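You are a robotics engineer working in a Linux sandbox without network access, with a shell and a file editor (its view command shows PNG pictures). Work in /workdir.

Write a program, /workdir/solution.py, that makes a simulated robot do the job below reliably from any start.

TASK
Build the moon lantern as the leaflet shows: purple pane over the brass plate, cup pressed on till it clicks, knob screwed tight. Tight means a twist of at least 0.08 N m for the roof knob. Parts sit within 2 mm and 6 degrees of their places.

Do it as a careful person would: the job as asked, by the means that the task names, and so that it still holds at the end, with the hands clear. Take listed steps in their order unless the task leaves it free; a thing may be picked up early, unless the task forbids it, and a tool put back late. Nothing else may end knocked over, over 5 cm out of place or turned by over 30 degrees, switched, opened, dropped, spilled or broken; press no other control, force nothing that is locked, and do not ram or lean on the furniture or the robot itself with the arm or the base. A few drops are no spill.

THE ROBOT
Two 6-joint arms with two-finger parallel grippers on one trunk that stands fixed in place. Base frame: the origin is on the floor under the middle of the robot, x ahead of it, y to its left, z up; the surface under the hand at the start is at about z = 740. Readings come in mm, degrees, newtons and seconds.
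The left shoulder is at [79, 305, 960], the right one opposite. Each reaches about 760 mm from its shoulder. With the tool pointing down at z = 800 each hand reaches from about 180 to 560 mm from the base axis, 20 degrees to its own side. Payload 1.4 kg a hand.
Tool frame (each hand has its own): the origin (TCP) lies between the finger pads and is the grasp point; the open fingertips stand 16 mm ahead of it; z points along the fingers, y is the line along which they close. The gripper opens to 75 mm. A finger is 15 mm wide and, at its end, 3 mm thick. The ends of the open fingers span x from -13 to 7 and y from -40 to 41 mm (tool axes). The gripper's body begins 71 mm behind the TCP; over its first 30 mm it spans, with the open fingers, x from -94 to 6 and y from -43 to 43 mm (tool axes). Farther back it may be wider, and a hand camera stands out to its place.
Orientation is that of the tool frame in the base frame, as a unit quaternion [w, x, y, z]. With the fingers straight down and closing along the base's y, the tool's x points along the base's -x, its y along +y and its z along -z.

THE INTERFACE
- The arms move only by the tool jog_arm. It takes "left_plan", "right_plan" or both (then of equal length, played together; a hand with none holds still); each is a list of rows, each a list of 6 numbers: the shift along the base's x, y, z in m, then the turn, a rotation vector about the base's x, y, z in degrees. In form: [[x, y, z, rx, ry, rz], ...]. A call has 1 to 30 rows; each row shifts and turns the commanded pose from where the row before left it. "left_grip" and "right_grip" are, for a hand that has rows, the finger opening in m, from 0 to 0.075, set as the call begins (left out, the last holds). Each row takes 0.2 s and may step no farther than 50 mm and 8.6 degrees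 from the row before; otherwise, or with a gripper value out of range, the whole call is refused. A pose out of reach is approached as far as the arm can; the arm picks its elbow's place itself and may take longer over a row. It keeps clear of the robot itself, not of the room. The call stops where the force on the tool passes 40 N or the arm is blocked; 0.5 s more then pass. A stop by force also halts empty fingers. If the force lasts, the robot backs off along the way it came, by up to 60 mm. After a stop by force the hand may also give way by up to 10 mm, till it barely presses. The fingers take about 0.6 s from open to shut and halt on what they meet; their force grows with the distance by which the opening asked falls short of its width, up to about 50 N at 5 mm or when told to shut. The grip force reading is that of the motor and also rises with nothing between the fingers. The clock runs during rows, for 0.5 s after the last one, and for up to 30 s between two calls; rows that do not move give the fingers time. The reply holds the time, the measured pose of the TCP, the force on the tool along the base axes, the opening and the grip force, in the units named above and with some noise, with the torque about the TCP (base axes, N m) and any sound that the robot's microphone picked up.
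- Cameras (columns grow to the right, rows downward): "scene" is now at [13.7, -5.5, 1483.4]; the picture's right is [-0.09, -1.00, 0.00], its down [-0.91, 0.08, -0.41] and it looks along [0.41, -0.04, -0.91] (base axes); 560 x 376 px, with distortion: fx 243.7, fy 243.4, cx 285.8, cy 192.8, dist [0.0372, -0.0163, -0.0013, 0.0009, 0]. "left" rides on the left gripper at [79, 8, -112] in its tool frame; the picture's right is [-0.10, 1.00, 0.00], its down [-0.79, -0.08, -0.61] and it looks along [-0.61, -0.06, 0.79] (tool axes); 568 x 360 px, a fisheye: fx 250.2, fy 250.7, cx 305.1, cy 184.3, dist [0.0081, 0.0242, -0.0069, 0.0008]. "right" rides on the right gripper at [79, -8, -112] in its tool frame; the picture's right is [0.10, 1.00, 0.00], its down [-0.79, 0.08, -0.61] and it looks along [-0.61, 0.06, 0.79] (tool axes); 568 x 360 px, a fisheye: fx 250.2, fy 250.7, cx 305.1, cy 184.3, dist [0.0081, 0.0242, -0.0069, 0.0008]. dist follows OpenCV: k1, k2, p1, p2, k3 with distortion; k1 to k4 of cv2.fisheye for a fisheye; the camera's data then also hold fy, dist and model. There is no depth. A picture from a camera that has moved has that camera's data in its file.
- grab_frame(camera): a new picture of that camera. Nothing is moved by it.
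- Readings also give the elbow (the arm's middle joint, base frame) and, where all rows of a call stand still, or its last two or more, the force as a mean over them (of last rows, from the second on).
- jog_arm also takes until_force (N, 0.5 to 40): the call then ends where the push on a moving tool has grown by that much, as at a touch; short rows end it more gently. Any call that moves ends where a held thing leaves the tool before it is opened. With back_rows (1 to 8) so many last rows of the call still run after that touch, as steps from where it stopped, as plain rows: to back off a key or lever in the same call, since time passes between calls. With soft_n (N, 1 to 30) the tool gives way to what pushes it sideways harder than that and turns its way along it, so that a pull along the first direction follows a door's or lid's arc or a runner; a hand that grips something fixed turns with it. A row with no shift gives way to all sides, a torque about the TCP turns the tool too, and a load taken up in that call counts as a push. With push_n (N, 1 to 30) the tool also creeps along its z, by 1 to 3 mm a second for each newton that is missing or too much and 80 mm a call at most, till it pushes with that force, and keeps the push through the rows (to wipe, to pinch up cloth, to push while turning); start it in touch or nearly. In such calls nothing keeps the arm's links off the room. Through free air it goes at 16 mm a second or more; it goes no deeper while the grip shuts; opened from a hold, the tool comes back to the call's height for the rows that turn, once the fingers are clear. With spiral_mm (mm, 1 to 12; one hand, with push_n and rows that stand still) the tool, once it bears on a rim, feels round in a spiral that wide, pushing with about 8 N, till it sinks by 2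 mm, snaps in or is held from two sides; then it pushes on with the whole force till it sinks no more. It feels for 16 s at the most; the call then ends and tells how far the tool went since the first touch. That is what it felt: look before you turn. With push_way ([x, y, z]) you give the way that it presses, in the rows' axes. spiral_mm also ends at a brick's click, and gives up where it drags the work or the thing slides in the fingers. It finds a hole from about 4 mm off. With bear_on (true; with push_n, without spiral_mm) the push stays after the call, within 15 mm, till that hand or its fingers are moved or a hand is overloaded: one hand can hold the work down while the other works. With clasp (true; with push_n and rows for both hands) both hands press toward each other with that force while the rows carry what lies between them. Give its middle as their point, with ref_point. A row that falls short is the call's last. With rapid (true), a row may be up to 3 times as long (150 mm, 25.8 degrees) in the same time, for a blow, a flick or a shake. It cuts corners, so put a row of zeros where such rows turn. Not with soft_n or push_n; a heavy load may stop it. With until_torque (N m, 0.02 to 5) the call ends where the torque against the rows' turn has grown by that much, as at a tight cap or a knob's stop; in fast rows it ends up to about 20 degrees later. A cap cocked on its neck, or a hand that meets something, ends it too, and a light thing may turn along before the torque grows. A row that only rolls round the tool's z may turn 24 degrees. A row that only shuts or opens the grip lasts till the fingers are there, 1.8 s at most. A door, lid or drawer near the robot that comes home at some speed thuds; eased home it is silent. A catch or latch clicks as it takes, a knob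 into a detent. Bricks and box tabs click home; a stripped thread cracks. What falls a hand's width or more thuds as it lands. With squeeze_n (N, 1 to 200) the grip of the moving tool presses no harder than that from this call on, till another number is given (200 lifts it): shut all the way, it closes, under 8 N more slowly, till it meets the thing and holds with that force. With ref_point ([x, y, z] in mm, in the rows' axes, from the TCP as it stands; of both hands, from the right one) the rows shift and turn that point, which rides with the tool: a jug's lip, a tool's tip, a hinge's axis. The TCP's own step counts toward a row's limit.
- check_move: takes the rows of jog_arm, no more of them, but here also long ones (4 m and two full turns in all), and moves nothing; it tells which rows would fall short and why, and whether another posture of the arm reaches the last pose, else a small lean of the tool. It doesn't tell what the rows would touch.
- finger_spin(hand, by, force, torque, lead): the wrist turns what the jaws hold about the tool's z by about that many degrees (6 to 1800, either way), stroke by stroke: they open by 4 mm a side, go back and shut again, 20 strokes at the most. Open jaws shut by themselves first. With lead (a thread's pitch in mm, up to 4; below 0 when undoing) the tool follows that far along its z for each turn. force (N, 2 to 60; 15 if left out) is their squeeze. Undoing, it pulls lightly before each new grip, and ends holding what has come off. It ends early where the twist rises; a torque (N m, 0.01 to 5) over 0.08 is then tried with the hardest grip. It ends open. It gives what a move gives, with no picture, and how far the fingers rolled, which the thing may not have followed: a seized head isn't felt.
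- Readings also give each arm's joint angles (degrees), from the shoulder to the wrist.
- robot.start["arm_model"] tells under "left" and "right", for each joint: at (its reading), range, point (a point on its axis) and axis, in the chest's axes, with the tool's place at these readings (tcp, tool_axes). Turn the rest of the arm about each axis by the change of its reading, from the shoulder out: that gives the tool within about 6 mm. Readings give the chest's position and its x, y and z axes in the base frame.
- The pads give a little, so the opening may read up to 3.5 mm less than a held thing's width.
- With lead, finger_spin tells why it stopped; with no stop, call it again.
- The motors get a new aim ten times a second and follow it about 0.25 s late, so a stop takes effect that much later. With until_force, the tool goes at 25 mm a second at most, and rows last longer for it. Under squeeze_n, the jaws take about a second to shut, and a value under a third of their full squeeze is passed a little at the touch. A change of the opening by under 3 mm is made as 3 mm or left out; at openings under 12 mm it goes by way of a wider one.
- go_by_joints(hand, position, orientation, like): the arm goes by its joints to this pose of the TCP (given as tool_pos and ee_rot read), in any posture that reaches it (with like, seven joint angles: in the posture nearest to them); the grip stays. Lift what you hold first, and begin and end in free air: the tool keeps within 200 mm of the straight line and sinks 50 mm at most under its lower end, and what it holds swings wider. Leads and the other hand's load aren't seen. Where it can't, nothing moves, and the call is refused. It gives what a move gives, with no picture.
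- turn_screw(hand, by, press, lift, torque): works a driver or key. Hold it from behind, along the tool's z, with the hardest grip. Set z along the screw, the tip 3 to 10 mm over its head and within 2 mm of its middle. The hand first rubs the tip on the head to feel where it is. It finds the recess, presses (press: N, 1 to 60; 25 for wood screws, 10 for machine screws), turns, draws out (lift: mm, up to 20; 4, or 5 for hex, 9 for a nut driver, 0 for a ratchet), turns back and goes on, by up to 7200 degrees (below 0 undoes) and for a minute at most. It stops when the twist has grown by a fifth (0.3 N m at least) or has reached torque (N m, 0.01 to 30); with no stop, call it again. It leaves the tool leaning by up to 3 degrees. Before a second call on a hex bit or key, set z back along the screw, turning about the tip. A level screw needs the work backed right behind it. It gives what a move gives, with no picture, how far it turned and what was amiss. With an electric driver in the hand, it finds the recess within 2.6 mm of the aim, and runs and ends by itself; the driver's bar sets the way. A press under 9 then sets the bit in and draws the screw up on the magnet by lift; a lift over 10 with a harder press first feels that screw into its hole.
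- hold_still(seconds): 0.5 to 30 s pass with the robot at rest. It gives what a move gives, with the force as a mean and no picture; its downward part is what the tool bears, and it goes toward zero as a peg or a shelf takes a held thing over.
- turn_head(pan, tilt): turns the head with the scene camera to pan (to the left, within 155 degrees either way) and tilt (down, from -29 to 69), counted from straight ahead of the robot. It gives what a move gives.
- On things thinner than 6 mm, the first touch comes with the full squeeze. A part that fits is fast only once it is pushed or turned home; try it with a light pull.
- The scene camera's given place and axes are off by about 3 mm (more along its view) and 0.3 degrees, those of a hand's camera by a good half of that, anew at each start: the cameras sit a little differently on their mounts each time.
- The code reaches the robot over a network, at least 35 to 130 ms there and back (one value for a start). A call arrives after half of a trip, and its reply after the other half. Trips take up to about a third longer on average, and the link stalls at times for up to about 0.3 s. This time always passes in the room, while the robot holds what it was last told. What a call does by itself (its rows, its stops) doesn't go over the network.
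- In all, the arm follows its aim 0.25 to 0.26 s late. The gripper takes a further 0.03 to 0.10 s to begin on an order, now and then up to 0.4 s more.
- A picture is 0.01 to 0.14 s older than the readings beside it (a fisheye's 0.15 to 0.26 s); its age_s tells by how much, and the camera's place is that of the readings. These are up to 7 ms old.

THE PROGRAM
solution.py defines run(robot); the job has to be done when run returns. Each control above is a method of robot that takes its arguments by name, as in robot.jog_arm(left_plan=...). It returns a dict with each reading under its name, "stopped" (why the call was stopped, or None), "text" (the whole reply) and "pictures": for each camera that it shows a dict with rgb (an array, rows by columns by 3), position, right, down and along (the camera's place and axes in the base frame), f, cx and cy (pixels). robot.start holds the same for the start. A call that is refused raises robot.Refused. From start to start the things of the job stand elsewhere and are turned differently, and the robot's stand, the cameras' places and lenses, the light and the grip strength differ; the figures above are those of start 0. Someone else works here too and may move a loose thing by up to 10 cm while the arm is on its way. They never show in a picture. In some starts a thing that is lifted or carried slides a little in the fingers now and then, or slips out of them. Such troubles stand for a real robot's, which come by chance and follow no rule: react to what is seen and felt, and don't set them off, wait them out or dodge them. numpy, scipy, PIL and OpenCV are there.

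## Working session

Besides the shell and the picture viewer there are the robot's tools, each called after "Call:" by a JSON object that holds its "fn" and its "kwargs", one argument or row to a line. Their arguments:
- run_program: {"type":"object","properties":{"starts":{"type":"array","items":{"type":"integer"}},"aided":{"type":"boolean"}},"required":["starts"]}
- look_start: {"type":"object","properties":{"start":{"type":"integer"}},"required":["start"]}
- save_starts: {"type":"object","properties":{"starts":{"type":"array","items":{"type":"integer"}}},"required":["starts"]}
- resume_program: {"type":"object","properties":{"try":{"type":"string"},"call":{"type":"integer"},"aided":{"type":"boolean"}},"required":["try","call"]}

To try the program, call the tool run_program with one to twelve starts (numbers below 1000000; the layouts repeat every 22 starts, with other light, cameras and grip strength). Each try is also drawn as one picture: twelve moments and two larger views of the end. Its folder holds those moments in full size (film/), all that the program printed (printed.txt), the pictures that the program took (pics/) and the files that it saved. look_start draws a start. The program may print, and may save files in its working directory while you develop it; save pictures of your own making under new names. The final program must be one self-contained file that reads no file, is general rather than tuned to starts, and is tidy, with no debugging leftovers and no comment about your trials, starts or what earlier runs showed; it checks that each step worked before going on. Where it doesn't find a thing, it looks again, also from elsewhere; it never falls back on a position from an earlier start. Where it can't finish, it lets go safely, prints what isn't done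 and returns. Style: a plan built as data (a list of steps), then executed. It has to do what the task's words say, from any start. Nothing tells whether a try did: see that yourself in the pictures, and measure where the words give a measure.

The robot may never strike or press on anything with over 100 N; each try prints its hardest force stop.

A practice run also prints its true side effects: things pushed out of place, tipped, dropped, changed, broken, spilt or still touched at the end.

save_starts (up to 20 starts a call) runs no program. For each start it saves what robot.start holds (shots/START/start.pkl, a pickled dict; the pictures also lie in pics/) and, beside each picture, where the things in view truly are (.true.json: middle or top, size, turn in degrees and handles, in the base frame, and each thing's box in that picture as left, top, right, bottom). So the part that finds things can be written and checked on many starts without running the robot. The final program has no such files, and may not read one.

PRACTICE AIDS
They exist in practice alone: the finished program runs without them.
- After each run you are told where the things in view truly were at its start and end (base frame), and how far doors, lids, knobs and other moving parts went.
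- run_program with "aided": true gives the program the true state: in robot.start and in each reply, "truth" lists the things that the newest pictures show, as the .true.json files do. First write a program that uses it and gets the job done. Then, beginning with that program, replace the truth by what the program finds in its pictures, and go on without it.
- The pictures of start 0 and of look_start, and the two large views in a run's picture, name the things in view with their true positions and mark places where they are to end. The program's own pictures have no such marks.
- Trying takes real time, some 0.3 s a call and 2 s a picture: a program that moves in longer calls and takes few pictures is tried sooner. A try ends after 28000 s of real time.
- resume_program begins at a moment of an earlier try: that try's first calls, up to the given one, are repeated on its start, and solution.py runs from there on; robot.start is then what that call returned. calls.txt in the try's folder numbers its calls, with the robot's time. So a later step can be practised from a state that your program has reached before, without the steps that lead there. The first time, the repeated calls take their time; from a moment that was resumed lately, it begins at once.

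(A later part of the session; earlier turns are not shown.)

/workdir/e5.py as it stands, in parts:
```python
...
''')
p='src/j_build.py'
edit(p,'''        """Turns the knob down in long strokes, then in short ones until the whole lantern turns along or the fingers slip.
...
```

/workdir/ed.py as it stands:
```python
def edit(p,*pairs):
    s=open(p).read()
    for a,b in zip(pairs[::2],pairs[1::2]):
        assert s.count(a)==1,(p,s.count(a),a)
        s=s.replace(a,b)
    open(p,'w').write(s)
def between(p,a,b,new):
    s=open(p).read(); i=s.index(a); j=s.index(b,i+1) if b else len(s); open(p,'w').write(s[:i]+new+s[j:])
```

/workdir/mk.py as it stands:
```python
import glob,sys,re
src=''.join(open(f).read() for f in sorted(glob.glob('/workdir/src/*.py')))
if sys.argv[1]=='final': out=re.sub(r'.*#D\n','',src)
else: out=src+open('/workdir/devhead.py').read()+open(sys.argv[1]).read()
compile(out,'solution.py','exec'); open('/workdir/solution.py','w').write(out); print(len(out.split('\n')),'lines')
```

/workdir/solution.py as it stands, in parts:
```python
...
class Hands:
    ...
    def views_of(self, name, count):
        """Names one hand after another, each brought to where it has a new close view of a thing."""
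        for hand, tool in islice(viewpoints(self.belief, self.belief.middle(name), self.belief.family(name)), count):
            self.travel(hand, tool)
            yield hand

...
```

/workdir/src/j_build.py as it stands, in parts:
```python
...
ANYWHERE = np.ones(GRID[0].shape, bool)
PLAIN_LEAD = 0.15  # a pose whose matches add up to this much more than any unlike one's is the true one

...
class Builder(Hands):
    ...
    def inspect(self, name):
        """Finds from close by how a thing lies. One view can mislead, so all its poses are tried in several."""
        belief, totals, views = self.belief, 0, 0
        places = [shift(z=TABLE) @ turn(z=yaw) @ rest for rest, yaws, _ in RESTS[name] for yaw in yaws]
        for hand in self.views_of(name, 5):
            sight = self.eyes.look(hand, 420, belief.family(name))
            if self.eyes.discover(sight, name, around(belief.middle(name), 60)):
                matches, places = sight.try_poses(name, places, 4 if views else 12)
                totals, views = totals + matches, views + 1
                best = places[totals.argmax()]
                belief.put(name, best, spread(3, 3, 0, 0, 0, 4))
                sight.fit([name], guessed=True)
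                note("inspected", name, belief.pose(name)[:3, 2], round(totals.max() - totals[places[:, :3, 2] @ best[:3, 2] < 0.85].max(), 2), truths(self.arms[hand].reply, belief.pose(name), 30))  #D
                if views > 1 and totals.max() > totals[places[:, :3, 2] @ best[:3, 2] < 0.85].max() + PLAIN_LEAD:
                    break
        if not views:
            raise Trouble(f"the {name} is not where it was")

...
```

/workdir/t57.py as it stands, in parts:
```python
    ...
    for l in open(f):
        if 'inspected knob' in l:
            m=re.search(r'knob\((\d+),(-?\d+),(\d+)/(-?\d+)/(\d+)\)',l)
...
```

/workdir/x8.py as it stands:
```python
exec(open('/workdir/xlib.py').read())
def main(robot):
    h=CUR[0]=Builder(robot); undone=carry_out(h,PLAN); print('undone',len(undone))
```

Call:
{"fn": "run_program", "kwargs": {
  "starts": [101,102,107,110,111,116],
  "aided": true
}}

```text
start 101: the program ran to its end; ended at 158 s after 58 calls; force stops 0; side effects: none; picture: runs/038_start101/film.png
truly, at the start (base frame, mm): lantern base middle [487.0, -3.0, 754.0], turned -92.0 degrees; battery candle middle [319.0, 488.0, 771.0], turned 59.0 degrees; grooved post middle [436.0, 315.0, 809.0], turned -93.0 degrees; grooved post middle [432.0, 255.0, 809.0], turned -3.0 degrees; grooved post middle [428.0, 195.0, 809.0], turned -93.0 degrees; grooved post middle [425.0, 135.0, 809.0], turned -3.0 degrees; lantern pane middle [514.0, -392.0, 797.0], turned -111.0 degrees; lantern pane middle [409.0, -353.0, 797.0], turned -111.0 degrees; lantern pane middle [567.0, -412.0, 797.0], turned -111.0 degrees; lantern pane middle [462.0, -373.0, 797.0], turned -111.0 degrees; lantern crown middle [310.0, 65.0, 746.0], turned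 -178.0 degrees; lantern roof middle [452.0, -184.0, 773.0], turned 63.0 degrees; candle cup middle [578.0, 113.0, 750.0], turned 50.0 degrees; roof knob middle [404.0, 441.0, 754.0], turned -37.0 degrees; pane holder middle [490.0, -383.0, 752.0], turned -111.0 degrees; post holder middle [430.0, 225.0, 750.0], turned -93.0 degrees
truly, at the end (base frame, mm): lantern base middle [487.0, -3.0, 754.0], turned -92.0 degrees; battery candle middle [319.0, 488.0, 771.0], turned 59.0 degrees; grooved post middle [436.0, 315.0, 809.0], turned -93.0 degrees; grooved post middle [432.0, 255.0, 809.0], turned -3.0 degrees; grooved post middle [428.0, 195.0, 809.0], turned -93.0 degrees; grooved post middle [425.0, 135.0, 809.0], turned -3.0 degrees; lantern pane middle [514.0, -392.0, 797.0], turned -111.0 degrees; lantern pane middle [409.0, -353.0, 797.0], turned -111.0 degrees; lantern pane middle [567.0, -412.0, 797.0], turned -111.0 degrees; lantern pane middle [462.0, -373.0, 797.0], turned -111.0 degrees; lantern crown middle [310.0, 65.0, 746.0], turned -178.0 degrees; lantern roof middle [452.0, -184.0, 773.0], turned 63.0 degrees; candle cup middle [578.0, 113.0, 750.0], turned 50.0 degrees; roof knob middle [291.0, 270.0, 752.0], turned -74.0 degrees; post holder middle [430.0, 225.0, 750.0], turned -93.0 degrees

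start 102: the program ran to its end; ended at 167 s after 61 calls; force stops 0; side effects: none; picture: runs/038_start102/film.png
truly, at the start (base frame, mm): lantern base middle [356.0, 50.0, 754.0], turned 91.0 degrees; battery candle middle [654.0, 278.0, 771.0], turned 174.0 degrees; grooved post middle [479.0, 351.0, 809.0], turned -97.0 degrees; grooved post middle [471.0, 291.0, 809.0], turned -7.0 degrees; grooved post middle [463.0, 232.0, 809.0], turned -97.0 degrees; grooved post middle [456.0, 172.0, 809.0], turned -7.0 degrees; lantern pane middle [499.0, -276.0, 797.0], turned -92.0 degrees; lantern pane middle [387.0, -273.0, 797.0], turned -92.0 degrees; lantern pane middle [555.0, -278.0, 797.0], turned -92.0 degrees; lantern pane middle [443.0, -275.0, 797.0], turned -92.0 degrees; lantern crown middle [341.0, 288.0, 746.0], turned -86.0 degrees; lantern roof middle [472.0, -127.0, 773.0], turned -94.0 degrees; candle cup middle [490.0, 72.0, 750.0], turned -111.0 degrees; roof knob middle [474.0, 513.0, 754.0], turned 123.0 degrees; pane holder middle [473.0, -275.0, 752.0], turned -92.0 degrees; post holder middle [467.0, 262.0, 750.0], turned -97.0 degrees
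truly, at the end (base frame, mm): lantern base middle [356.0, 50.0, 754.0], turned 91.0 degrees; battery candle middle [654.0, 278.0, 771.0], turned 174.0 degrees; grooved post middle [479.0, 351.0, 809.0], turned -97.0 degrees; grooved post middle [471.0, 291.0, 809.0], turned -7.0 degrees; grooved post middle [463.0, 232.0, 809.0], turned -97.0 degrees; grooved post middle [456.0, 172.0, 809.0], turned -7.0 degrees; lantern pane middle [499.0, -276.0, 797.0], turned -92.0 degrees; lantern pane middle [387.0, -273.0, 797.0], turned -92.0 degrees; lantern pane middle [555.0, -278.0, 797.0], turned -92.0 degrees; lantern pane middle [443.0, -275.0, 797.0], turned -92.0 degrees; lantern crown middle [341.0, 288.0, 746.0], turned -86.0 degrees; lantern roof middle [472.0, -127.0, 773.0], turned -94.0 degrees; candle cup middle [490.0, 72.0, 750.0], turned -111.0 degrees; roof knob middle [306.0, -131.0, 752.0], turned 97.0 degrees; pane holder middle [473.0, -275.0, 752.0], turned -92.0 degrees; leaflet middle [707.0, 14.0, 873.0], turned -86.0 degrees

start 107: the program ran to its end; ended at 170 s after 59 calls; force stops 0; side effects: none; picture: runs/038_start107/film.png
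truly, at the start (base frame, mm): lantern base middle [440.0, 50.0, 754.0], turned -90.0 degrees; battery candle middle [315.0, 355.0, 771.0], turned 112.0 degrees; grooved post middle [454.0, 380.0, 809.0], turned -88.0 degrees; grooved post middle [456.0, 320.0, 809.0], turned 2.0 degrees; grooved post middle [458.0, 260.0, 809.0], turned -88.0 degrees; grooved post middle [459.0, 200.0, 809.0], turned 2.0 degrees; lantern pane middle [447.0, -284.0, 797.0], turned -86.0 degrees; lantern pane middle [335.0, -292.0, 797.0], turned -86.0 degrees; lantern pane middle [503.0, -280.0, 797.0], turned -86.0 degrees; lantern pane middle [391.0, -288.0, 797.0], turned -86.0 degrees; lantern crown middle [346.0, 217.0, 746.0], turned 86.0 degrees; lantern roof middle [552.0, -102.0, 773.0], turned -180.0 degrees; candle cup middle [558.0, 329.0, 750.0], turned 8.0 degrees; roof knob middle [422.0, 484.0, 754.0], turned -58.0 degrees; pane holder middle [421.0, -286.0, 752.0], turned -86.0 degrees; post holder middle [457.0, 290.0, 750.0], turned -88.0 degrees
truly, at the end (base frame, mm): lantern base middle [440.0, 50.0, 754.0], turned -90.0 degrees; grooved post middle [454.0, 380.0, 809.0], turned -88.0 degrees; grooved post middle [456.0, 320.0, 809.0], turned 2.0 degrees; lantern pane middle [447.0, -284.0, 797.0], turned -86.0 degrees; lantern pane middle [335.0, -292.0, 797.0], turned -86.0 degrees; lantern pane middle [503.0, -280.0, 797.0], turned -86.0 degrees; lantern pane middle [391.0, -288.0, 797.0], turned -86.0 degrees; lantern roof middle [552.0, -102.0, 773.0], turned -180.0 degrees; candle cup middle [558.0, 329.0, 750.0], turned 8.0 degrees; roof knob middle [287.0, -100.0, 752.0], turned 101.0 degrees; pane holder middle [421.0, -286.0, 752.0], turned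 -86.0 degrees; post holder middle [457.0, 290.0, 750.0], turned -88.0 degrees

start 110: the program ran to its end; ended at 175 s after 63 calls; force stops 0; side effects: none; picture: runs/038_start110/film.png
truly, at the start (base frame, mm): lantern base middle [391.0, -50.0, 754.0], turned 65.0 degrees; battery candle middle [309.0, 343.0, 771.0], turned -12.0 degrees; grooved post middle [444.0, 329.0, 809.0], turned -91.0 degrees; grooved post middle [444.0, 269.0, 809.0], turned -1.0 degrees; grooved post middle [443.0, 209.0, 809.0], turned -91.0 degrees; grooved post middle [442.0, 149.0, 809.0], turned -1.0 degrees; lantern pane middle [384.0, -394.0, 797.0], turned -105.0 degrees; lantern pane middle [276.0, -365.0, 797.0], turned -105.0 degrees; lantern pane middle [438.0, -409.0, 797.0], turned -105.0 degrees; lantern pane middle [330.0, -380.0, 797.0], turned -105.0 degrees; lantern crown middle [277.0, 168.0, 746.0], turned -95.0 degrees; lantern roof middle [402.0, -220.0, 773.0], turned -86.0 degrees; candle cup middle [250.0, -261.0, 750.0], turned 2.0 degrees; roof knob middle [428.0, 72.0, 754.0], turned 83.0 degrees; post holder middle [443.0, 239.0, 750.0], turned -91.0 degrees; pane holder middle [359.0, -388.0, 752.0], turned -105.0 degrees
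truly, at the end (base frame, mm): lantern base middle [391.0, -50.0, 754.0], turned 65.0 degrees; battery candle middle [309.0, 343.0, 771.0], turned -12.0 degrees; grooved post middle [444.0, 329.0, 809.0], turned -91.0 degrees; grooved post middle [444.0, 269.0, 809.0], turned -1.0 degrees; grooved post middle [443.0, 209.0, 809.0], turned -91.0 degrees; grooved post middle [442.0, 149.0, 809.0], turned -1.0 degrees; lantern pane middle [384.0, -394.0, 797.0], turned -105.0 degrees; lantern pane middle [276.0, -365.0, 797.0], turned -105.0 degrees; lantern pane middle [438.0, -409.0, 797.0], turned -105.0 degrees; lantern pane middle [330.0, -380.0, 797.0], turned -105.0 degrees; lantern crown middle [277.0, 168.0, 746.0], turned -95.0 degrees; lantern roof middle [402.0, -220.0, 773.0], turned -86.0 degrees; candle cup middle [250.0, -261.0, 750.0], turned 2.0 degrees; roof knob middle [312.0, -515.0, 752.0], turned -96.0 degrees; pane holder middle [359.0, -388.0, 752.0], turned -105.0 degrees; leaflet middle [683.0, -166.0, 873.0], turned -75.0 degrees

start 111: the program ran to its end; ended at 135 s after 54 calls; force stops 0; side effects: none; picture: runs/038_start111/film.png
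truly, at the start (base frame, mm): lantern base middle [458.0, -39.0, 754.0], turned -173.0 degrees; battery candle middle [303.0, 327.0, 771.0], turned 126.0 degrees; grooved post middle [459.0, 320.0, 809.0], turned -67.0 degrees; grooved post middle [482.0, 264.0, 809.0], turned 23.0 degrees; grooved post middle [506.0, 209.0, 809.0], turned -67.0 degrees; grooved post middle [529.0, 154.0, 809.0], turned 23.0 degrees; lantern pane middle [407.0, -357.0, 797.0], turned -100.0 degrees; lantern pane middle [296.0, -337.0, 797.0], turned -100.0 degrees; lantern pane middle [462.0, -367.0, 797.0], turned -100.0 degrees; lantern pane middle [352.0, -347.0, 797.0], turned -100.0 degrees; lantern crown middle [332.0, 173.0, 746.0], turned -97.0 degrees; lantern roof middle [395.0, -195.0, 773.0], turned 83.0 degrees; candle cup middle [318.0, -54.0, 750.0], turned 15.0 degrees; roof knob middle [400.0, 403.0, 754.0], turned -4.0 degrees; pane holder middle [381.0, -353.0, 752.0], turned -100.0 degrees; post holder middle [494.0, 237.0, 750.0], turned -67.0 degrees
truly, at the end (base frame, mm): lantern base middle [458.0, -39.0, 754.0], turned -173.0 degrees; battery candle middle [303.0, 327.0, 771.0], turned 126.0 degrees; grooved post middle [459.0, 320.0, 809.0], turned -67.0 degrees; grooved post middle [482.0, 264.0, 809.0], turned 23.0 degrees; grooved post middle [506.0, 209.0, 809.0], turned -67.0 degrees; grooved post middle [529.0, 154.0, 809.0], turned 23.0 degrees; lantern pane middle [407.0, -357.0, 797.0], turned -100.0 degrees; lantern pane middle [296.0, -337.0, 797.0], turned -100.0 degrees; lantern pane middle [462.0, -367.0, 797.0], turned -100.0 degrees; lantern pane middle [352.0, -347.0, 797.0], turned -100.0 degrees; lantern crown middle [332.0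, 173.0, 746.0], turned -97.0 degrees; lantern roof middle [395.0, -195.0, 773.0], turned 83.0 degrees; candle cup middle [318.0, -54.0, 750.0], turned 15.0 degrees; roof knob middle [273.0, 490.0, 752.0], turned 108.0 degrees; post holder middle [494.0, 237.0, 750.0], turned -67.0 degrees; pane holder middle [381.0, -353.0, 752.0], turned -100.0 degrees

start 116: the program ran to its end; ended at 139 s after 52 calls; force stops 0; side effects: none; picture: runs/038_start116/film.png
truly, at the start (base frame, mm): lantern base middle [486.0, 122.0, 754.0], turned 61.0 degrees; battery candle middle [359.0, 499.0, 771.0], turned 10.0 degrees; grooved post middle [550.0, 503.0, 809.0], turned -87.0 degrees; grooved post middle [553.0, 443.0, 809.0], turned 3.0 degrees; grooved post middle [556.0, 383.0, 809.0], turned -87.0 degrees; grooved post middle [560.0, 323.0, 809.0], turned 3.0 degrees; lantern pane middle [466.0, -198.0, 797.0], turned -70.0 degrees; lantern pane middle [361.0, -236.0, 797.0], turned -70.0 degrees; lantern pane middle [519.0, -179.0, 797.0], turned -70.0 degrees; lantern pane middle [413.0, -217.0, 797.0], turned -70.0 degrees; lantern crown middle [372.0, 373.0, 746.0], turned 24.0 degrees; lantern roof middle [312.0, 149.0, 773.0], turned -164.0 degrees; candle cup middle [316.0, -36.0, 750.0], turned 4.0 degrees; roof knob middle [332.0, 588.0, 754.0], turned 5.0 degrees; pane holder middle [442.0, -207.0, 752.0], turned -70.0 degrees; post holder middle [555.0, 413.0, 750.0], turned -87.0 degrees
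truly, at the end (base frame, mm): lantern base middle [486.0, 122.0, 754.0], turned 61.0 degrees; battery candle middle [359.0, 499.0, 771.0], turned 10.0 degrees; grooved post middle [550.0, 503.0, 809.0], turned -87.0 degrees; grooved post middle [553.0, 443.0, 809.0], turned 3.0 degrees; grooved post middle [556.0, 383.0, 809.0], turned -87.0 degrees; grooved post middle [560.0, 323.0, 809.0], turned 3.0 degrees; lantern pane middle [466.0, -198.0, 797.0], turned -70.0 degrees; lantern pane middle [361.0, -236.0, 797.0], turned -70.0 degrees; lantern pane middle [519.0, -179.0, 797.0], turned -70.0 degrees; lantern pane middle [413.0, -217.0, 797.0], turned -70.0 degrees; lantern crown middle [372.0, 373.0, 746.0], turned 24.0 degrees; lantern roof middle [312.0, 149.0, 773.0], turned -164.0 degrees; candle cup middle [316.0, -36.0, 750.0], turned 4.0 degrees; roof knob middle [265.0, 493.0, 752.0], turned 102.0 degrees; post holder middle [555.0, 413.0, 750.0], turned -87.0 degrees
```

```bash
cd /workdir && python mk.py x8.py; for d in runs/038*; do echo == $d; grep "inspected\| TO \|TROUBLE\|confirm" $d/notes.txt | sed 's/inspected knob //; s/\(base\|post\|pane\|crow\|roof\|hold\)([^)]*)//g' | awk '{k=$NF; if ($2 ~ /^\[/) {printf "%s %s%s ", $2,$3,(k!=p?" "k:""); p=k} else printf "\n%s\n", $0}'; echo; done
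```

```text
2521 lines
== runs/038_start101
[0.8,-0.6,-0.0] 0.01 knob(404,441,754/-37/90) [0.8,-0.6,0.0] 0.13 [0.8,-0.6,-0.0] 0.28 [0.8,-0.6,0.0] 0.43 [0.8,-0.6,0.0] 0.65 
[26] TO 2 5.48 left [-0.0,-0.8,-0.6]

[44]    confirm knob 0.92
[0.3,0.7,-0.6] 0.03 knob(291,270,752/-74/130) [-0.1,-0.8,-0.6] 0.13 [-0.2,-0.8,-0.6] 0.16 [-0.2,-0.8,-0.6] 0.28 [-0.2,-0.8,-0.6] 0.47 
[58] TO 1 inf None None

== runs/038_start102
[0.3,-0.7,-0.6] 0.02 knob(474,513,754/123/90) [-0.5,0.8,0.0] 0.14 [-0.6,0.8,0.0] 0.41 [-0.6,0.8,0.0] 0.45 [-0.5,0.8,0.0] 0.63 
[25] TO 2 5.23 left [-0.4,0.7,-0.6]

[44]    confirm knob 0.64

[49]    confirm knob 0.73
[-0.0,0.0,1.0] 0.04 knob(306,-131,752/97/130) [0.0,0.0,1.0] 0.13 [-0.6,0.5,-0.6] 0.1 [-0.6,0.5,-0.6] 0.16 [-0.6,0.5,-0.6] 0.31 
[61] TO 1 inf None None

== runs/038_start107
[-0.4,0.7,-0.6] 0.01 knob(422,484,754/-58/90) [0.5,-0.8,-0.0] 0.11 [0.5,-0.9,-0.0] 0.32 [0.5,-0.8,0.0] 0.36 [0.5,-0.9,0.0] 0.52 
[24] TO 2 5.18 left [-0.4,0.7,-0.6]

[44]    confirm knob 0.86
[-0.5,0.6,-0.6] 0.01 knob(287,-100,752/101/130) [-0.5,0.6,-0.6] 0.15 [-0.5,0.6,-0.6] 0.24 [-0.5,0.6,-0.6] 0.36 [-0.5,0.6,-0.6] 0.61 
[59] TO 1 inf None None

== runs/038_start110
[0.1,1.0,-0.0] 0.01 knob(428,72,754/83/90) [0.1,1.0,0.0] 0.21 [0.1,1.0,-0.0] 0.32 [0.1,1.0,0.0] 0.45 [0.1,1.0,0.0] 0.62 
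[30] TO 2 5.53 right [-0.4,-0.7,-0.6]

[53]    confirm knob 0.84
[-0.6,-0.5,-0.6] 0.13 knob(312,-515,752/-96/130) [-0.6,-0.5,-0.6] 0.21 [-0.6,-0.5,-0.6] 0.27 [-0.6,-0.5,-0.6] 0.44 [-0.6,-0.5,-0.6] 0.59 
[63] TO 1 inf None None

== runs/038_start111
[1.0,-0.1,0.0] 0.09 knob(400,403,754/-4/90) [1.0,-0.1,0.0] 0.17 [1.0,-0.1,0.0] 0.34 [1.0,-0.1,0.0] 0.56 [1.0,-0.0,0.0] 0.75 
[24] TO 2 5.34 left [-0.4,0.7,-0.6]

[43]    confirm knob 0.85
[0.0,-0.0,1.0] 0.01 knob(273,490,752/108/130) [-0.5,0.6,-0.6] 0.08 [-0.5,0.6,-0.6] 0.3 [-0.5,0.6,-0.6] 0.36 [-0.5,0.6,-0.6] 0.55 
[54] TO 1 inf None None

== runs/038_start116
[1.0,0.1,0.0] 0.07 knob(332,588,754/5/90) [1.0,0.1,0.0] 0.19 [1.0,0.1,0.0] 0.33 [1.0,0.1,0.0] 0.52 [1.0,0.1,0.0] 0.75 
[24] TO 2 5.58 left [0.0,0.8,-0.6]

[42]    confirm knob 0.86
[0.2,0.8,-0.6] 0.08 knob(265,493,752/102/129) [0.2,0.8,-0.6] 0.23 [0.2,0.8,-0.6] 0.45 [0.1,0.8,-0.6] 0.48 [0.1,0.8,-0.6] 0.69 
[52] TO 1 inf None None
```

```bash
cd /workdir && python - <<'E'
from ed import *
edit('src/j_build.py','PLAIN_LEAD = 0.15','PLAIN_LEAD = 0.25','for hand in self.views_of(name, 5):','for hand in self.views_of(name, 6):','if views > 1 and totals.max() >','if totals.max() >')
E
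python mk.py x8.py && cp solution.py sol039.py
```

```text
2521 lines
```

Call:
{"fn": "run_program", "kwargs": {
  "starts": [102,105,112,113,114,115,117,118,119,120,121,126],
  "aided": true
}}

```text
start 102: the program ran to its end; ended at 1376 s after 551 calls; force stops 0; side effects: none; picture: runs/039_start102/film.png
truly, at the start (base frame, mm): lantern base middle [356.0, 50.0, 754.0], turned 91.0 degrees; battery candle middle [654.0, 278.0, 771.0], turned 174.0 degrees; grooved post middle [479.0, 351.0, 809.0], turned -97.0 degrees; grooved post middle [471.0, 291.0, 809.0], turned -7.0 degrees; grooved post middle [463.0, 232.0, 809.0], turned -97.0 degrees; grooved post middle [456.0, 172.0, 809.0], turned -7.0 degrees; lantern pane middle [499.0, -276.0, 797.0], turned -92.0 degrees; lantern pane middle [387.0, -273.0, 797.0], turned -92.0 degrees; lantern pane middle [555.0, -278.0, 797.0], turned -92.0 degrees; lantern pane middle [443.0, -275.0, 797.0], turned -92.0 degrees; lantern crown middle [341.0, 288.0, 746.0], turned -86.0 degrees; lantern roof middle [472.0, -127.0, 773.0], turned -94.0 degrees; candle cup middle [490.0, 72.0, 750.0], turned -111.0 degrees; roof knob middle [474.0, 513.0, 754.0], turned 123.0 degrees; pane holder middle [473.0, -275.0, 752.0], turned -92.0 degrees; post holder middle [467.0, 262.0, 750.0], turned -97.0 degrees
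truly, at the end (base frame, mm): lantern base middle [310.0, -48.0, 754.0], turned 66.0 degrees; grooved post middle [288.0, 12.0, 811.0], turned -114.0 degrees; grooved post middle [370.0, -25.0, 811.0], turned 156.0 degrees; grooved post middle [251.0, -70.0, 811.0], turned -24.0 degrees; lantern pane middle [329.0, -7.0, 811.0], turned 155.0 degrees; lantern pane middle [269.0, -29.0, 811.0], turned -115.0 degrees; lantern crown middle [310.0, -48.0, 868.0], turned 155.0 degrees; lantern roof middle [310.0, -48.0, 899.0], turned 155.0 degrees; roof knob middle [310.0, -48.0, 940.0], turned 93.0 degrees
undone 0

start 105: the program ran to its end; ended at 1497 s after 618 calls; force stops 0; side effects: none; picture: runs/039_start105/film.png
truly, at the start (base frame, mm): lantern base middle [490.0, 0.0, 754.0], turned -90.0 degrees; battery candle middle [499.0, 400.0, 771.0], turned -122.0 degrees; grooved post middle [526.0, 299.0, 809.0], turned -90.0 degrees; grooved post middle [526.0, 239.0, 809.0], turned 0.0 degrees; grooved post middle [526.0, 179.0, 809.0], turned -90.0 degrees; grooved post middle [526.0, 119.0, 809.0], turned 0.0 degrees; lantern pane middle [500.0, -311.0, 797.0], turned -90.0 degrees; lantern pane middle [388.0, -310.0, 797.0], turned -90.0 degrees; lantern pane middle [556.0, -311.0, 797.0], turned -90.0 degrees; lantern pane middle [444.0, -311.0, 797.0], turned -90.0 degrees; lantern crown middle [385.0, 195.0, 746.0], turned 30.0 degrees; lantern roof middle [471.0, -164.0, 773.0], turned -139.0 degrees; candle cup middle [356.0, 26.0, 750.0], turned 75.0 degrees; roof knob middle [616.0, 144.0, 754.0], turned -12.0 degrees; pane holder middle [474.0, -311.0, 752.0], turned -90.0 degrees; post holder middle [526.0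, 209.0, 750.0], turned -90.0 degrees
truly, at the end (base frame, mm): lantern base middle [358.0, -4.0, 754.0], turned -113.0 degrees; grooved post middle [335.0, 55.0, 811.0], turned -113.0 degrees; grooved post middle [299.0, -28.0, 811.0], turned -23.0 degrees; grooved post middle [418.0, 19.0, 811.0], turned 157.0 degrees; grooved post middle [382.0, -63.0, 811.0], turned 67.0 degrees; lantern pane middle [317.0, 14.0, 811.0], turned 66.0 degrees; lantern pane middle [376.0, 37.0, 811.0], turned -24.0 degrees; lantern crown middle [358.0, -4.0, 868.0], turned -24.0 degrees; lantern roof middle [358.0, -4.0, 899.0], turned 156.0 degrees; roof knob middle [358.0, -4.0, 940.0], turned -130.0 degrees
Trying to put the knob on: the knob is not where it was.
undone 0

start 112: the program ran to its end; ended at 1282 s after 546 calls; force stops 0; side effects: none; picture: runs/039_start112/film.png
truly, at the start (base frame, mm): lantern base middle [347.0, -39.0, 754.0], turned 171.0 degrees; battery candle middle [272.0, 364.0, 771.0], turned 82.0 degrees; grooved post middle [358.0, 305.0, 809.0], turned -90.0 degrees; grooved post middle [358.0, 245.0, 809.0], turned 0.0 degrees; grooved post middle [358.0, 185.0, 809.0], turned -90.0 degrees; grooved post middle [358.0, 125.0, 809.0], turned 0.0 degrees; lantern pane middle [420.0, -378.0, 797.0], turned -88.0 degrees; lantern pane middle [308.0, -382.0, 797.0], turned -88.0 degrees; lantern pane middle [476.0, -376.0, 797.0], turned -88.0 degrees; lantern pane middle [364.0, -380.0, 797.0], turned -88.0 degrees; lantern crown middle [223.0, 154.0, 746.0], turned -111.0 degrees; lantern roof middle [246.0, -227.0, 773.0], turned -32.0 degrees; candle cup middle [423.0, -218.0, 750.0], turned -39.0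 degrees; roof knob middle [341.0, 389.0, 754.0], turned -4.0 degrees; pane holder middle [394.0, -379.0, 752.0], turned -88.0 degrees; post holder middle [358.0, 215.0, 750.0], turned -90.0 degrees
truly, at the end (base frame, mm): lantern base middle [348.0, -38.0, 754.0], turned 159.0 degrees; grooved post middle [406.0, -12.0, 811.0], turned 159.0 degrees; grooved post middle [322.0, 20.0, 811.0], turned -111.0 degrees; grooved post middle [289.0, -64.0, 811.0], turned -21.0 degrees; lantern pane middle [364.0, 4.0, 811.0], turned -22.0 degrees; lantern pane middle [306.0, -22.0, 811.0], turned 68.0 degrees; lantern crown middle [348.0, -38.0, 868.0], turned -22.0 degrees; lantern roof middle [348.0, -38.0, 899.0], turned 68.0 degrees; roof knob middle [348.0, -38.0, 940.0], turned 114.0 degrees; pane holder middle [394.0, -379.0, 752.0], turned -88.0 degrees
undone 0

start 113: the program ran to its end; ended at 1354 s after 572 calls; force stops 0; side effects: none; picture: runs/039_start113/film.png
truly, at the start (base frame, mm): lantern base middle [540.0, 86.0, 754.0], turned 179.0 degrees; battery candle middle [567.0, 241.0, 771.0], turned -177.0 degrees; grooved post middle [467.0, 409.0, 809.0], turned -91.0 degrees; grooved post middle [465.0, 349.0, 809.0], turned -1.0 degrees; grooved post middle [464.0, 289.0, 809.0], turned -91.0 degrees; grooved post middle [463.0, 229.0, 809.0], turned -1.0 degrees; lantern pane middle [431.0, -274.0, 797.0], turned -88.0 degrees; lantern pane middle [319.0, -277.0, 797.0], turned -88.0 degrees; lantern pane middle [487.0, -272.0, 797.0], turned -88.0 degrees; lantern pane middle [375.0, -275.0, 797.0], turned -88.0 degrees; lantern crown middle [350.0, 185.0, 746.0], turned -94.0 degrees; lantern roof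 middle [481.0, -99.0, 773.0], turned 78.0 degrees; candle cup middle [319.0, 13.0, 750.0], turned 9.0 degrees; roof knob middle [306.0, 418.0, 754.0], turned -100.0 degrees; pane holder middle [405.0, -274.0, 752.0], turned -88.0 degrees; post holder middle [465.0, 319.0, 750.0], turned -91.0 degrees
truly, at the end (base frame, mm): lantern base middle [327.0, -6.0, 754.0], turned 166.0 degrees; grooved post middle [294.0, 49.0, 811.0], turned -104.0 degrees; grooved post middle [381.0, 27.0, 811.0], turned 167.0 degrees; grooved post middle [273.0, -39.0, 811.0], turned -13.0 degrees; lantern pane middle [338.0, 38.0, 811.0], turned 166.0 degrees; lantern pane middle [283.0, 5.0, 811.0], turned -104.0 degrees; lantern crown middle [327.0, -6.0, 868.0], turned -104.0 degrees; lantern roof middle [327.0, -6.0, 899.0], turned 75.0 degrees; roof knob middle [327.0, -6.0, 940.0], turned 118.0 degrees
Trying to set the candle in: the candle is not where it was.
undone 0

start 114: the program ran to its end; ended at 1307 s after 554 calls; force stops 0; side effects: none; picture: runs/039_start114/film.png
truly, at the start (base frame, mm): lantern base middle [438.0, -22.0, 754.0], turned 171.0 degrees; battery candle middle [456.0, 436.0, 771.0], turned -174.0 degrees; grooved post middle [561.0, 261.0, 809.0], turned -90.0 degrees; grooved post middle [561.0, 201.0, 809.0], turned 0.0 degrees; grooved post middle [561.0, 141.0, 809.0], turned -90.0 degrees; grooved post middle [561.0, 81.0, 809.0], turned 0.0 degrees; lantern pane middle [528.0, -384.0, 797.0], turned -65.0 degrees; lantern pane middle [427.0, -431.0, 797.0], turned -65.0 degrees; lantern pane middle [579.0, -361.0, 797.0], turned -65.0 degrees; lantern pane middle [478.0, -408.0, 797.0], turned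 -65.0 degrees; lantern crown middle [399.0, 214.0, 746.0], turned -172.0 degrees; lantern roof middle [357.0, -221.0, 773.0], turned 101.0 degrees; candle cup middle [558.0, -97.0, 750.0], turned -15.0 degrees; roof knob middle [395.0, 367.0, 754.0], turned -95.0 degrees; pane holder middle [505.0, -395.0, 752.0], turned -65.0 degrees; post holder middle [561.0, 171.0, 750.0], turned -90.0 degrees
truly, at the end (base frame, mm): lantern base middle [375.0, -34.0, 754.0], turned -174.0 degrees; grooved post middle [326.0, 7.0, 811.0], turned -84.0 degrees; grooved post middle [335.0, -83.0, 811.0], turned 6.0 degrees; lantern pane middle [330.0, -38.0, 811.0], turned 96.0 degrees; lantern crown middle [375.0, -34.0, 868.0], turned -174.0 degrees; lantern roof middle [375.0, -34.0, 899.0], turned 96.0 degrees; roof knob middle [395.0, 367.0, 754.0], turned -95.0 degrees; post holder middle [561.0, 171.0, 750.0], turned -90.0 degrees; pumpkin ornament middle [860.0, 530.0, 773.0], turned -91.0 degrees; pumpkin ornament middle [890.0, 420.0, 773.0], turned -90.0 degrees
Trying to press the cup on: the right arm was held up (stopped in row 6 (right hand): the held thing left the tool; the commanded pose is now the measured one).
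Trying to put the roof on: the right arm was held up (stopped in row 15 (right hand): the held thing left the tool; the commanded pose is now the measured one).
Trying to put the roof on: the roof is out of reach.
Trying to put the roof on: the roof is out of reach.
Trying to put the roof on: the roof is out of reach.
Trying to put the roof on: the roof is out of reach.
undone 4

start 115: the program ran to its end; ended at 1631 s after 701 calls; force stops 0; side effects: none; picture: runs/039_start115/film.png
truly, at the start (base frame, mm): lantern base middle [534.0, 98.0, 754.0], turned 167.0 degrees; battery candle middle [340.0, 394.0, 771.0], turned 120.0 degrees; grooved post middle [614.0, 472.0, 809.0], turned -91.0 degrees; grooved post middle [613.0, 412.0, 809.0], turned -1.0 degrees; grooved post middle [612.0, 352.0, 809.0], turned -91.0 degrees; grooved post middle [611.0, 292.0, 809.0], turned -1.0 degrees; lantern pane middle [537.0, -253.0, 797.0], turned -89.0 degrees; lantern pane middle [425.0, -254.0, 797.0], turned -89.0 degrees; lantern pane middle [593.0, -252.0, 797.0], turned -89.0 degrees; lantern pane middle [481.0, -253.0, 797.0], turned -89.0 degrees; lantern crown middle [427.0, 264.0, 746.0], turned -80.0 degrees; lantern roof middle [482.0, -105.0, 773.0], turned -93.0 degrees; candle cup middle [381.0, 74.0, 750.0], turned -76.0 degrees; roof knob middle [497.0, 563.0, 754.0], turned -29.0 degrees; pane holder middle [511.0, -253.0, 752.0], turned -89.0 degrees
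truly, at the end (base frame, mm): lantern base middle [396.0, -23.0, 754.0], turned 169.0 degrees; grooved post middle [449.0, 12.0, 811.0], turned 169.0 degrees; grooved post middle [361.0, 29.0, 811.0], turned -101.0 degrees; grooved post middle [343.0, -59.0, 811.0], turned -11.0 degrees; lantern pane middle [405.0, 21.0, 811.0], turned 168.0 degrees; lantern pane middle [352.0, -14.0, 811.0], turned -102.0 degrees; lantern crown middle [396.0, -23.0, 868.0], turned -102.0 degrees; lantern roof middle [396.0, -23.0, 899.0], turned -102.0 degrees; roof knob middle [396.0, -23.0, 940.0], turned 139.0 degrees
Trying to press the cup on: the left arm was held up (stopped in row 8 (left hand): the held thing left the tool; the commanded pose is now the measured one).
undone 0

start 117: the program ran to its end; ended at 1827 s after 731 calls; force stops 0; side effects: none; picture: runs/039_start117/film.png
truly, at the start (base frame, mm): lantern base middle [504.0, 79.0, 754.0], turned 93.0 degrees; battery candle middle [587.0, 227.0, 771.0], turned 26.0 degrees; grooved post middle [491.0, 389.0, 809.0], turned -101.0 degrees; grooved post middle [479.0, 330.0, 809.0], turned -11.0 degrees; grooved post middle [468.0, 271.0, 809.0], turned -101.0 degrees; grooved post middle [456.0, 212.0, 809.0], turned -11.0 degrees; lantern pane middle [602.0, -302.0, 797.0], turned -98.0 degrees; lantern pane middle [491.0, -287.0, 797.0], turned -98.0 degrees; lantern pane middle [658.0, -309.0, 797.0], turned -98.0 degrees; lantern pane middle [547.0, -295.0, 797.0], turned -98.0 degrees; lantern crown middle [521.0, 573.0, 746.0], turned 42.0 degrees; lantern roof middle [477.0, -140.0, 773.0], turned -79.0 degrees; candle cup middle [637.0, -81.0, 750.0], turned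 -22.0 degrees; roof knob middle [654.0, 359.0, 754.0], turned 40.0 degrees; post holder middle [473.0, 300.0, 750.0], turned -101.0 degrees; pane holder middle [576.0, -299.0, 752.0], turned -98.0 degrees
truly, at the end (base frame, mm): lantern base middle [419.0, 42.0, 754.0], turned 66.0 degrees; grooved post middle [478.0, 65.0, 811.0], turned 156.0 degrees; grooved post middle [359.0, 19.0, 811.0], turned -23.0 degrees; grooved post middle [396.0, 101.0, 811.0], turned -113.0 degrees; grooved post middle [442.0, -17.0, 811.0], turned 66.0 degrees; lantern pane middle [437.0, 83.0, 811.0], turned 156.0 degrees; lantern pane middle [377.0, 60.0, 811.0], turned -114.0 degrees; lantern pane middle [400.0, 1.0, 811.0], turned 156.0 degrees; lantern crown middle [418.0, 42.0, 868.0], turned -114.0 degrees; lantern roof middle [418.0, 42.0, 899.0], turned -115.0 degrees; roof knob middle [418.0, 42.0, 940.0], turned -130.0 degrees
undone 0

start 118: the program ran to its end; ended at 1615 s after 640 calls; force stops 0; side effects: none; picture: runs/039_start118/film.png
truly, at the start (base frame, mm): lantern base middle [526.0, 102.0, 754.0], turned 85.0 degrees; battery candle middle [393.0, 519.0, 771.0], turned 33.0 degrees; grooved post middle [553.0, 497.0, 809.0], turned -90.0 degrees; grooved post middle [553.0, 437.0, 809.0], turned 0.0 degrees; grooved post middle [553.0, 377.0, 809.0], turned -90.0 degrees; grooved post middle [553.0, 317.0, 809.0], turned 0.0 degrees; lantern pane middle [503.0, -245.0, 797.0], turned -105.0 degrees; lantern pane middle [395.0, -217.0, 797.0], turned -105.0 degrees; lantern pane middle [557.0, -259.0, 797.0], turned -105.0 degrees; lantern pane middle [449.0, -231.0, 797.0], turned -105.0 degrees; lantern crown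 middle [411.0, 303.0, 746.0], turned -124.0 degrees; lantern roof middle [465.0, -77.0, 773.0], turned 177.0 degrees; candle cup middle [611.0, -49.0, 750.0], turned -57.0 degrees; roof knob middle [637.0, 209.0, 754.0], turned 42.0 degrees; post holder middle [553.0, 407.0, 750.0], turned -90.0 degrees; pane holder middle [478.0, -239.0, 752.0], turned -105.0 degrees
truly, at the end (base frame, mm): lantern base middle [391.0, -23.0, 754.0], turned 59.0 degrees; grooved post middle [453.0, -7.0, 811.0], turned 150.0 degrees; grooved post middle [330.0, -38.0, 811.0], turned -31.0 degrees; grooved post middle [407.0, -84.0, 811.0], turned 59.0 degrees; grooved post middle [376.0, 39.0, 811.0], turned -121.0 degrees; lantern pane middle [414.0, 16.0, 811.0], turned 149.0 degrees; lantern pane middle [353.0, 1.0, 811.0], turned -121.0 degrees; lantern pane middle [368.0, -61.0, 811.0], turned 149.0 degrees; lantern crown middle [391.0, -23.0, 868.0], turned 149.0 degrees; lantern roof middle [391.0, -23.0, 899.0], turned 148.0 degrees; roof knob middle [391.0, -23.0, 940.0], turned 122.0 degrees
Trying to put the roof on: the roof is not where it was.
undone 0

start 119: the program ran to its end; ended at 1499 s after 599 calls; force stops 0; side effects: none; picture: runs/039_start119/film.png
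truly, at the start (base frame, mm): lantern base middle [495.0, 2.0, 754.0], turned -93.0 degrees; battery candle middle [378.0, 329.0, 771.0], turned -126.0 degrees; grooved post middle [533.0, 340.0, 809.0], turned -90.0 degrees; grooved post middle [534.0, 280.0, 809.0], turned 0.0 degrees; grooved post middle [534.0, 220.0, 809.0], turned -90.0 degrees; grooved post middle [534.0, 160.0, 809.0], turned 0.0 degrees; lantern pane middle [492.0, -357.0, 797.0], turned -108.0 degrees; lantern pane middle [385.0, -321.0, 797.0], turned -108.0 degrees; lantern pane middle [545.0, -374.0, 797.0], turned -108.0 degrees; lantern pane middle [438.0, -339.0, 797.0], turned -108.0 degrees; lantern crown middle [405.0, 180.0, 746.0], turned -76.0 degrees; lantern roof middle [490.0, -165.0, 773.0], turned 10.0 degrees; candle cup middle [360.0, -169.0, 750.0], turned 121.0 degrees; roof knob middle [620.0, 162.0, 754.0], turned 88.0 degrees; pane holder middle [467.0, -349.0, 752.0], turned -108.0 degrees; post holder middle [534.0, 250.0, 750.0], turned -90.0 degrees
truly, at the end (base frame, mm): lantern base middle [370.0, -15.0, 754.0], turned -113.0 degrees; grooved post middle [311.0, -38.0, 811.0], turned -23.0 degrees; grooved post middle [347.0, 44.0, 811.0], turned -113.0 degrees; lantern pane middle [329.0, 3.0, 811.0], turned -114.0 degrees; lantern crown middle [370.0, -15.0, 868.0], turned -114.0 degrees; lantern roof middle [370.0, -15.0, 899.0], turned -25.0 degrees; roof knob middle [370.0, -15.0, 940.0], turned 174.0 degrees
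Trying to screw the knob tight: the right hand has no free way to [376. -22. 977.].
undone 0

start 120: the program ran to its end; ended at 1407 s after 553 calls; force stops 0; side effects: none; picture: runs/039_start120/film.png
truly, at the start (base frame, mm): lantern base middle [349.0, -140.0, 754.0], turned -164.0 degrees; battery candle middle [493.0, 359.0, 771.0], turned 178.0 degrees; grooved post middle [527.0, 246.0, 809.0], turned -112.0 degrees; grooved post middle [505.0, 191.0, 809.0], turned -22.0 degrees; grooved post middle [483.0, 135.0, 809.0], turned -112.0 degrees; grooved post middle [460.0, 79.0, 809.0], turned -22.0 degrees; lantern pane middle [461.0, -454.0, 797.0], turned -108.0 degrees; lantern pane middle [355.0, -419.0, 797.0], turned -108.0 degrees; lantern pane middle [515.0, -471.0, 797.0], turned -108.0 degrees; lantern pane middle [408.0, -436.0, 797.0], turned -108.0 degrees; lantern crown middle [323.0, 77.0, 746.0], turned -95.0 degrees; lantern roof middle [543.0, -221.0, 773.0], turned -13.0 degrees; candle cup middle [323.0, -306.0, 750.0], turned 56.0 degrees; roof knob middle [317.0, 284.0, 754.0], turned -6.0 degrees; pane holder middle [437.0, -446.0, 752.0], turned -108.0 degrees; post holder middle [494.0, 163.0, 750.0], turned -112.0 degrees
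truly, at the end (base frame, mm): lantern base middle [345.0, -145.0, 754.0], turned -173.0 degrees; grooved post middle [384.0, -94.0, 811.0], turned -173.0 degrees; grooved post middle [295.0, -105.0, 811.0], turned -83.0 degrees; grooved post middle [306.0, -195.0, 811.0], turned 7.0 degrees; lantern pane middle [339.0, -100.0, 811.0], turned 7.0 degrees; lantern pane middle [300.0, -150.0, 811.0], turned 97.0 degrees; lantern crown middle [345.0, -145.0, 868.0], turned -83.0 degrees; lantern roof middle [345.0, -145.0, 899.0], turned 6.0 degrees; roof knob middle [345.0, -145.0, 940.0], turned 112.0 degrees; pane holder middle [437.0, -446.0, 752.0], turned -108.0 degrees
Trying to press the cup on: the cup is not where it was.
undone 0

start 121: the program ran to its end; ended at 1352 s after 560 calls; force stops 0; side effects: none; picture: runs/039_start121/film.png
truly, at the start (base frame, mm): lantern base middle [527.0, 26.0, 754.0], turned 82.0 degrees; battery candle middle [336.0, 395.0, 771.0], turned 88.0 degrees; grooved post middle [545.0, 380.0, 809.0], turned -73.0 degrees; grooved post middle [562.0, 322.0, 809.0], turned 17.0 degrees; grooved post middle [580.0, 265.0, 809.0], turned -73.0 degrees; grooved post middle [597.0, 207.0, 809.0], turned 17.0 degrees; lantern pane middle [464.0, -358.0, 797.0], turned -108.0 degrees; lantern pane middle [358.0, -323.0, 797.0], turned -108.0 degrees; lantern pane middle [518.0, -376.0, 797.0], turned -108.0 degrees; lantern pane middle [411.0, -341.0, 797.0], turned -108.0 degrees; lantern crown middle [403.0, 268.0, 746.0], turned -30.0 degrees; lantern roof middle [549.0, -140.0, 773.0], turned 69.0 degrees; candle cup middle [342.0, -69.0, 750.0], turned -17.0 degrees; roof knob middle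 [466.0, 441.0, 754.0], turned -14.0 degrees; pane holder middle [440.0, -350.0, 752.0], turned -108.0 degrees; post holder middle [571.0, 293.0, 750.0], turned -73.0 degrees
truly, at the end (base frame, mm): lantern base middle [372.0, -23.0, 754.0], turned 69.0 degrees; grooved post middle [346.0, 35.0, 811.0], turned -111.0 degrees; grooved post middle [430.0, 2.0, 811.0], turned 159.0 degrees; grooved post middle [313.0, -48.0, 811.0], turned -21.0 degrees; lantern pane middle [388.0, 19.0, 811.0], turned 158.0 degrees; lantern pane middle [330.0, -6.0, 811.0], turned -112.0 degrees; lantern crown middle [372.0, -23.0, 868.0], turned -112.0 degrees; lantern roof middle [372.0, -23.0, 899.0], turned 68.0 degrees; roof knob middle [372.0, -23.0, 940.0], turned 126.0 degrees; pane holder middle [440.0, -350.0, 752.0], turned -108.0 degrees
undone 0

start 126: the program ran to its end; ended at 1710 s after 698 calls; force stops 0; side effects: none; picture: runs/039_start126/film.png
truly, at the start (base frame, mm): lantern base middle [551.0, -71.0, 754.0], turned -56.0 degrees; battery candle middle [322.0, 241.0, 771.0], turned -77.0 degrees; grooved post middle [571.0, 254.0, 809.0], turned -78.0 degrees; grooved post middle [583.0, 195.0, 809.0], turned 12.0 degrees; grooved post middle [596.0, 136.0, 809.0], turned -78.0 degrees; grooved post middle [608.0, 77.0, 809.0], turned 12.0 degrees; lantern pane middle [477.0, -412.0, 797.0], turned -115.0 degrees; lantern pane middle [376.0, -364.0, 797.0], turned -115.0 degrees; lantern pane middle [528.0, -436.0, 797.0], turned -115.0 degrees; lantern pane middle [427.0, -388.0, 797.0], turned -115.0 degrees; lantern crown middle [447.0, 163.0, 746.0], turned -94.0 degrees; lantern roof middle [494.0, -234.0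, 773.0], turned -2.0 degrees; candle cup middle [388.0, -145.0, 750.0], turned -40.0 degrees; roof knob middle [538.0, 349.0, 754.0], turned -33.0 degrees; pane holder middle [454.0, -401.0, 752.0], turned -115.0 degrees; post holder middle [590.0, 165.0, 750.0], turned -78.0 degrees
truly, at the end (base frame, mm): lantern base middle [389.0, -29.0, 754.0], turned -113.0 degrees; grooved post middle [366.0, 30.0, 811.0], turned -113.0 degrees; grooved post middle [330.0, -52.0, 811.0], turned -23.0 degrees; grooved post middle [448.0, -6.0, 811.0], turned 157.0 degrees; lantern pane middle [348.0, -11.0, 811.0], turned -114.0 degrees; lantern pane middle [407.0, 12.0, 811.0], turned 156.0 degrees; lantern crown middle [389.0, -29.0, 868.0], turned -114.0 degrees; lantern roof middle [389.0, -29.0, 899.0], turned 66.0 degrees; roof knob middle [389.0, -29.0, 940.0], turned 141.0 degrees; pane holder middle [454.0, -401.0, 752.0], turned -115.0 degrees
Trying to raise post 1 of 4: the left arm is held up on its way to the post 1.
Trying to raise post 3 of 4: the left arm is held up on its way to the post 2.
undone 0
```

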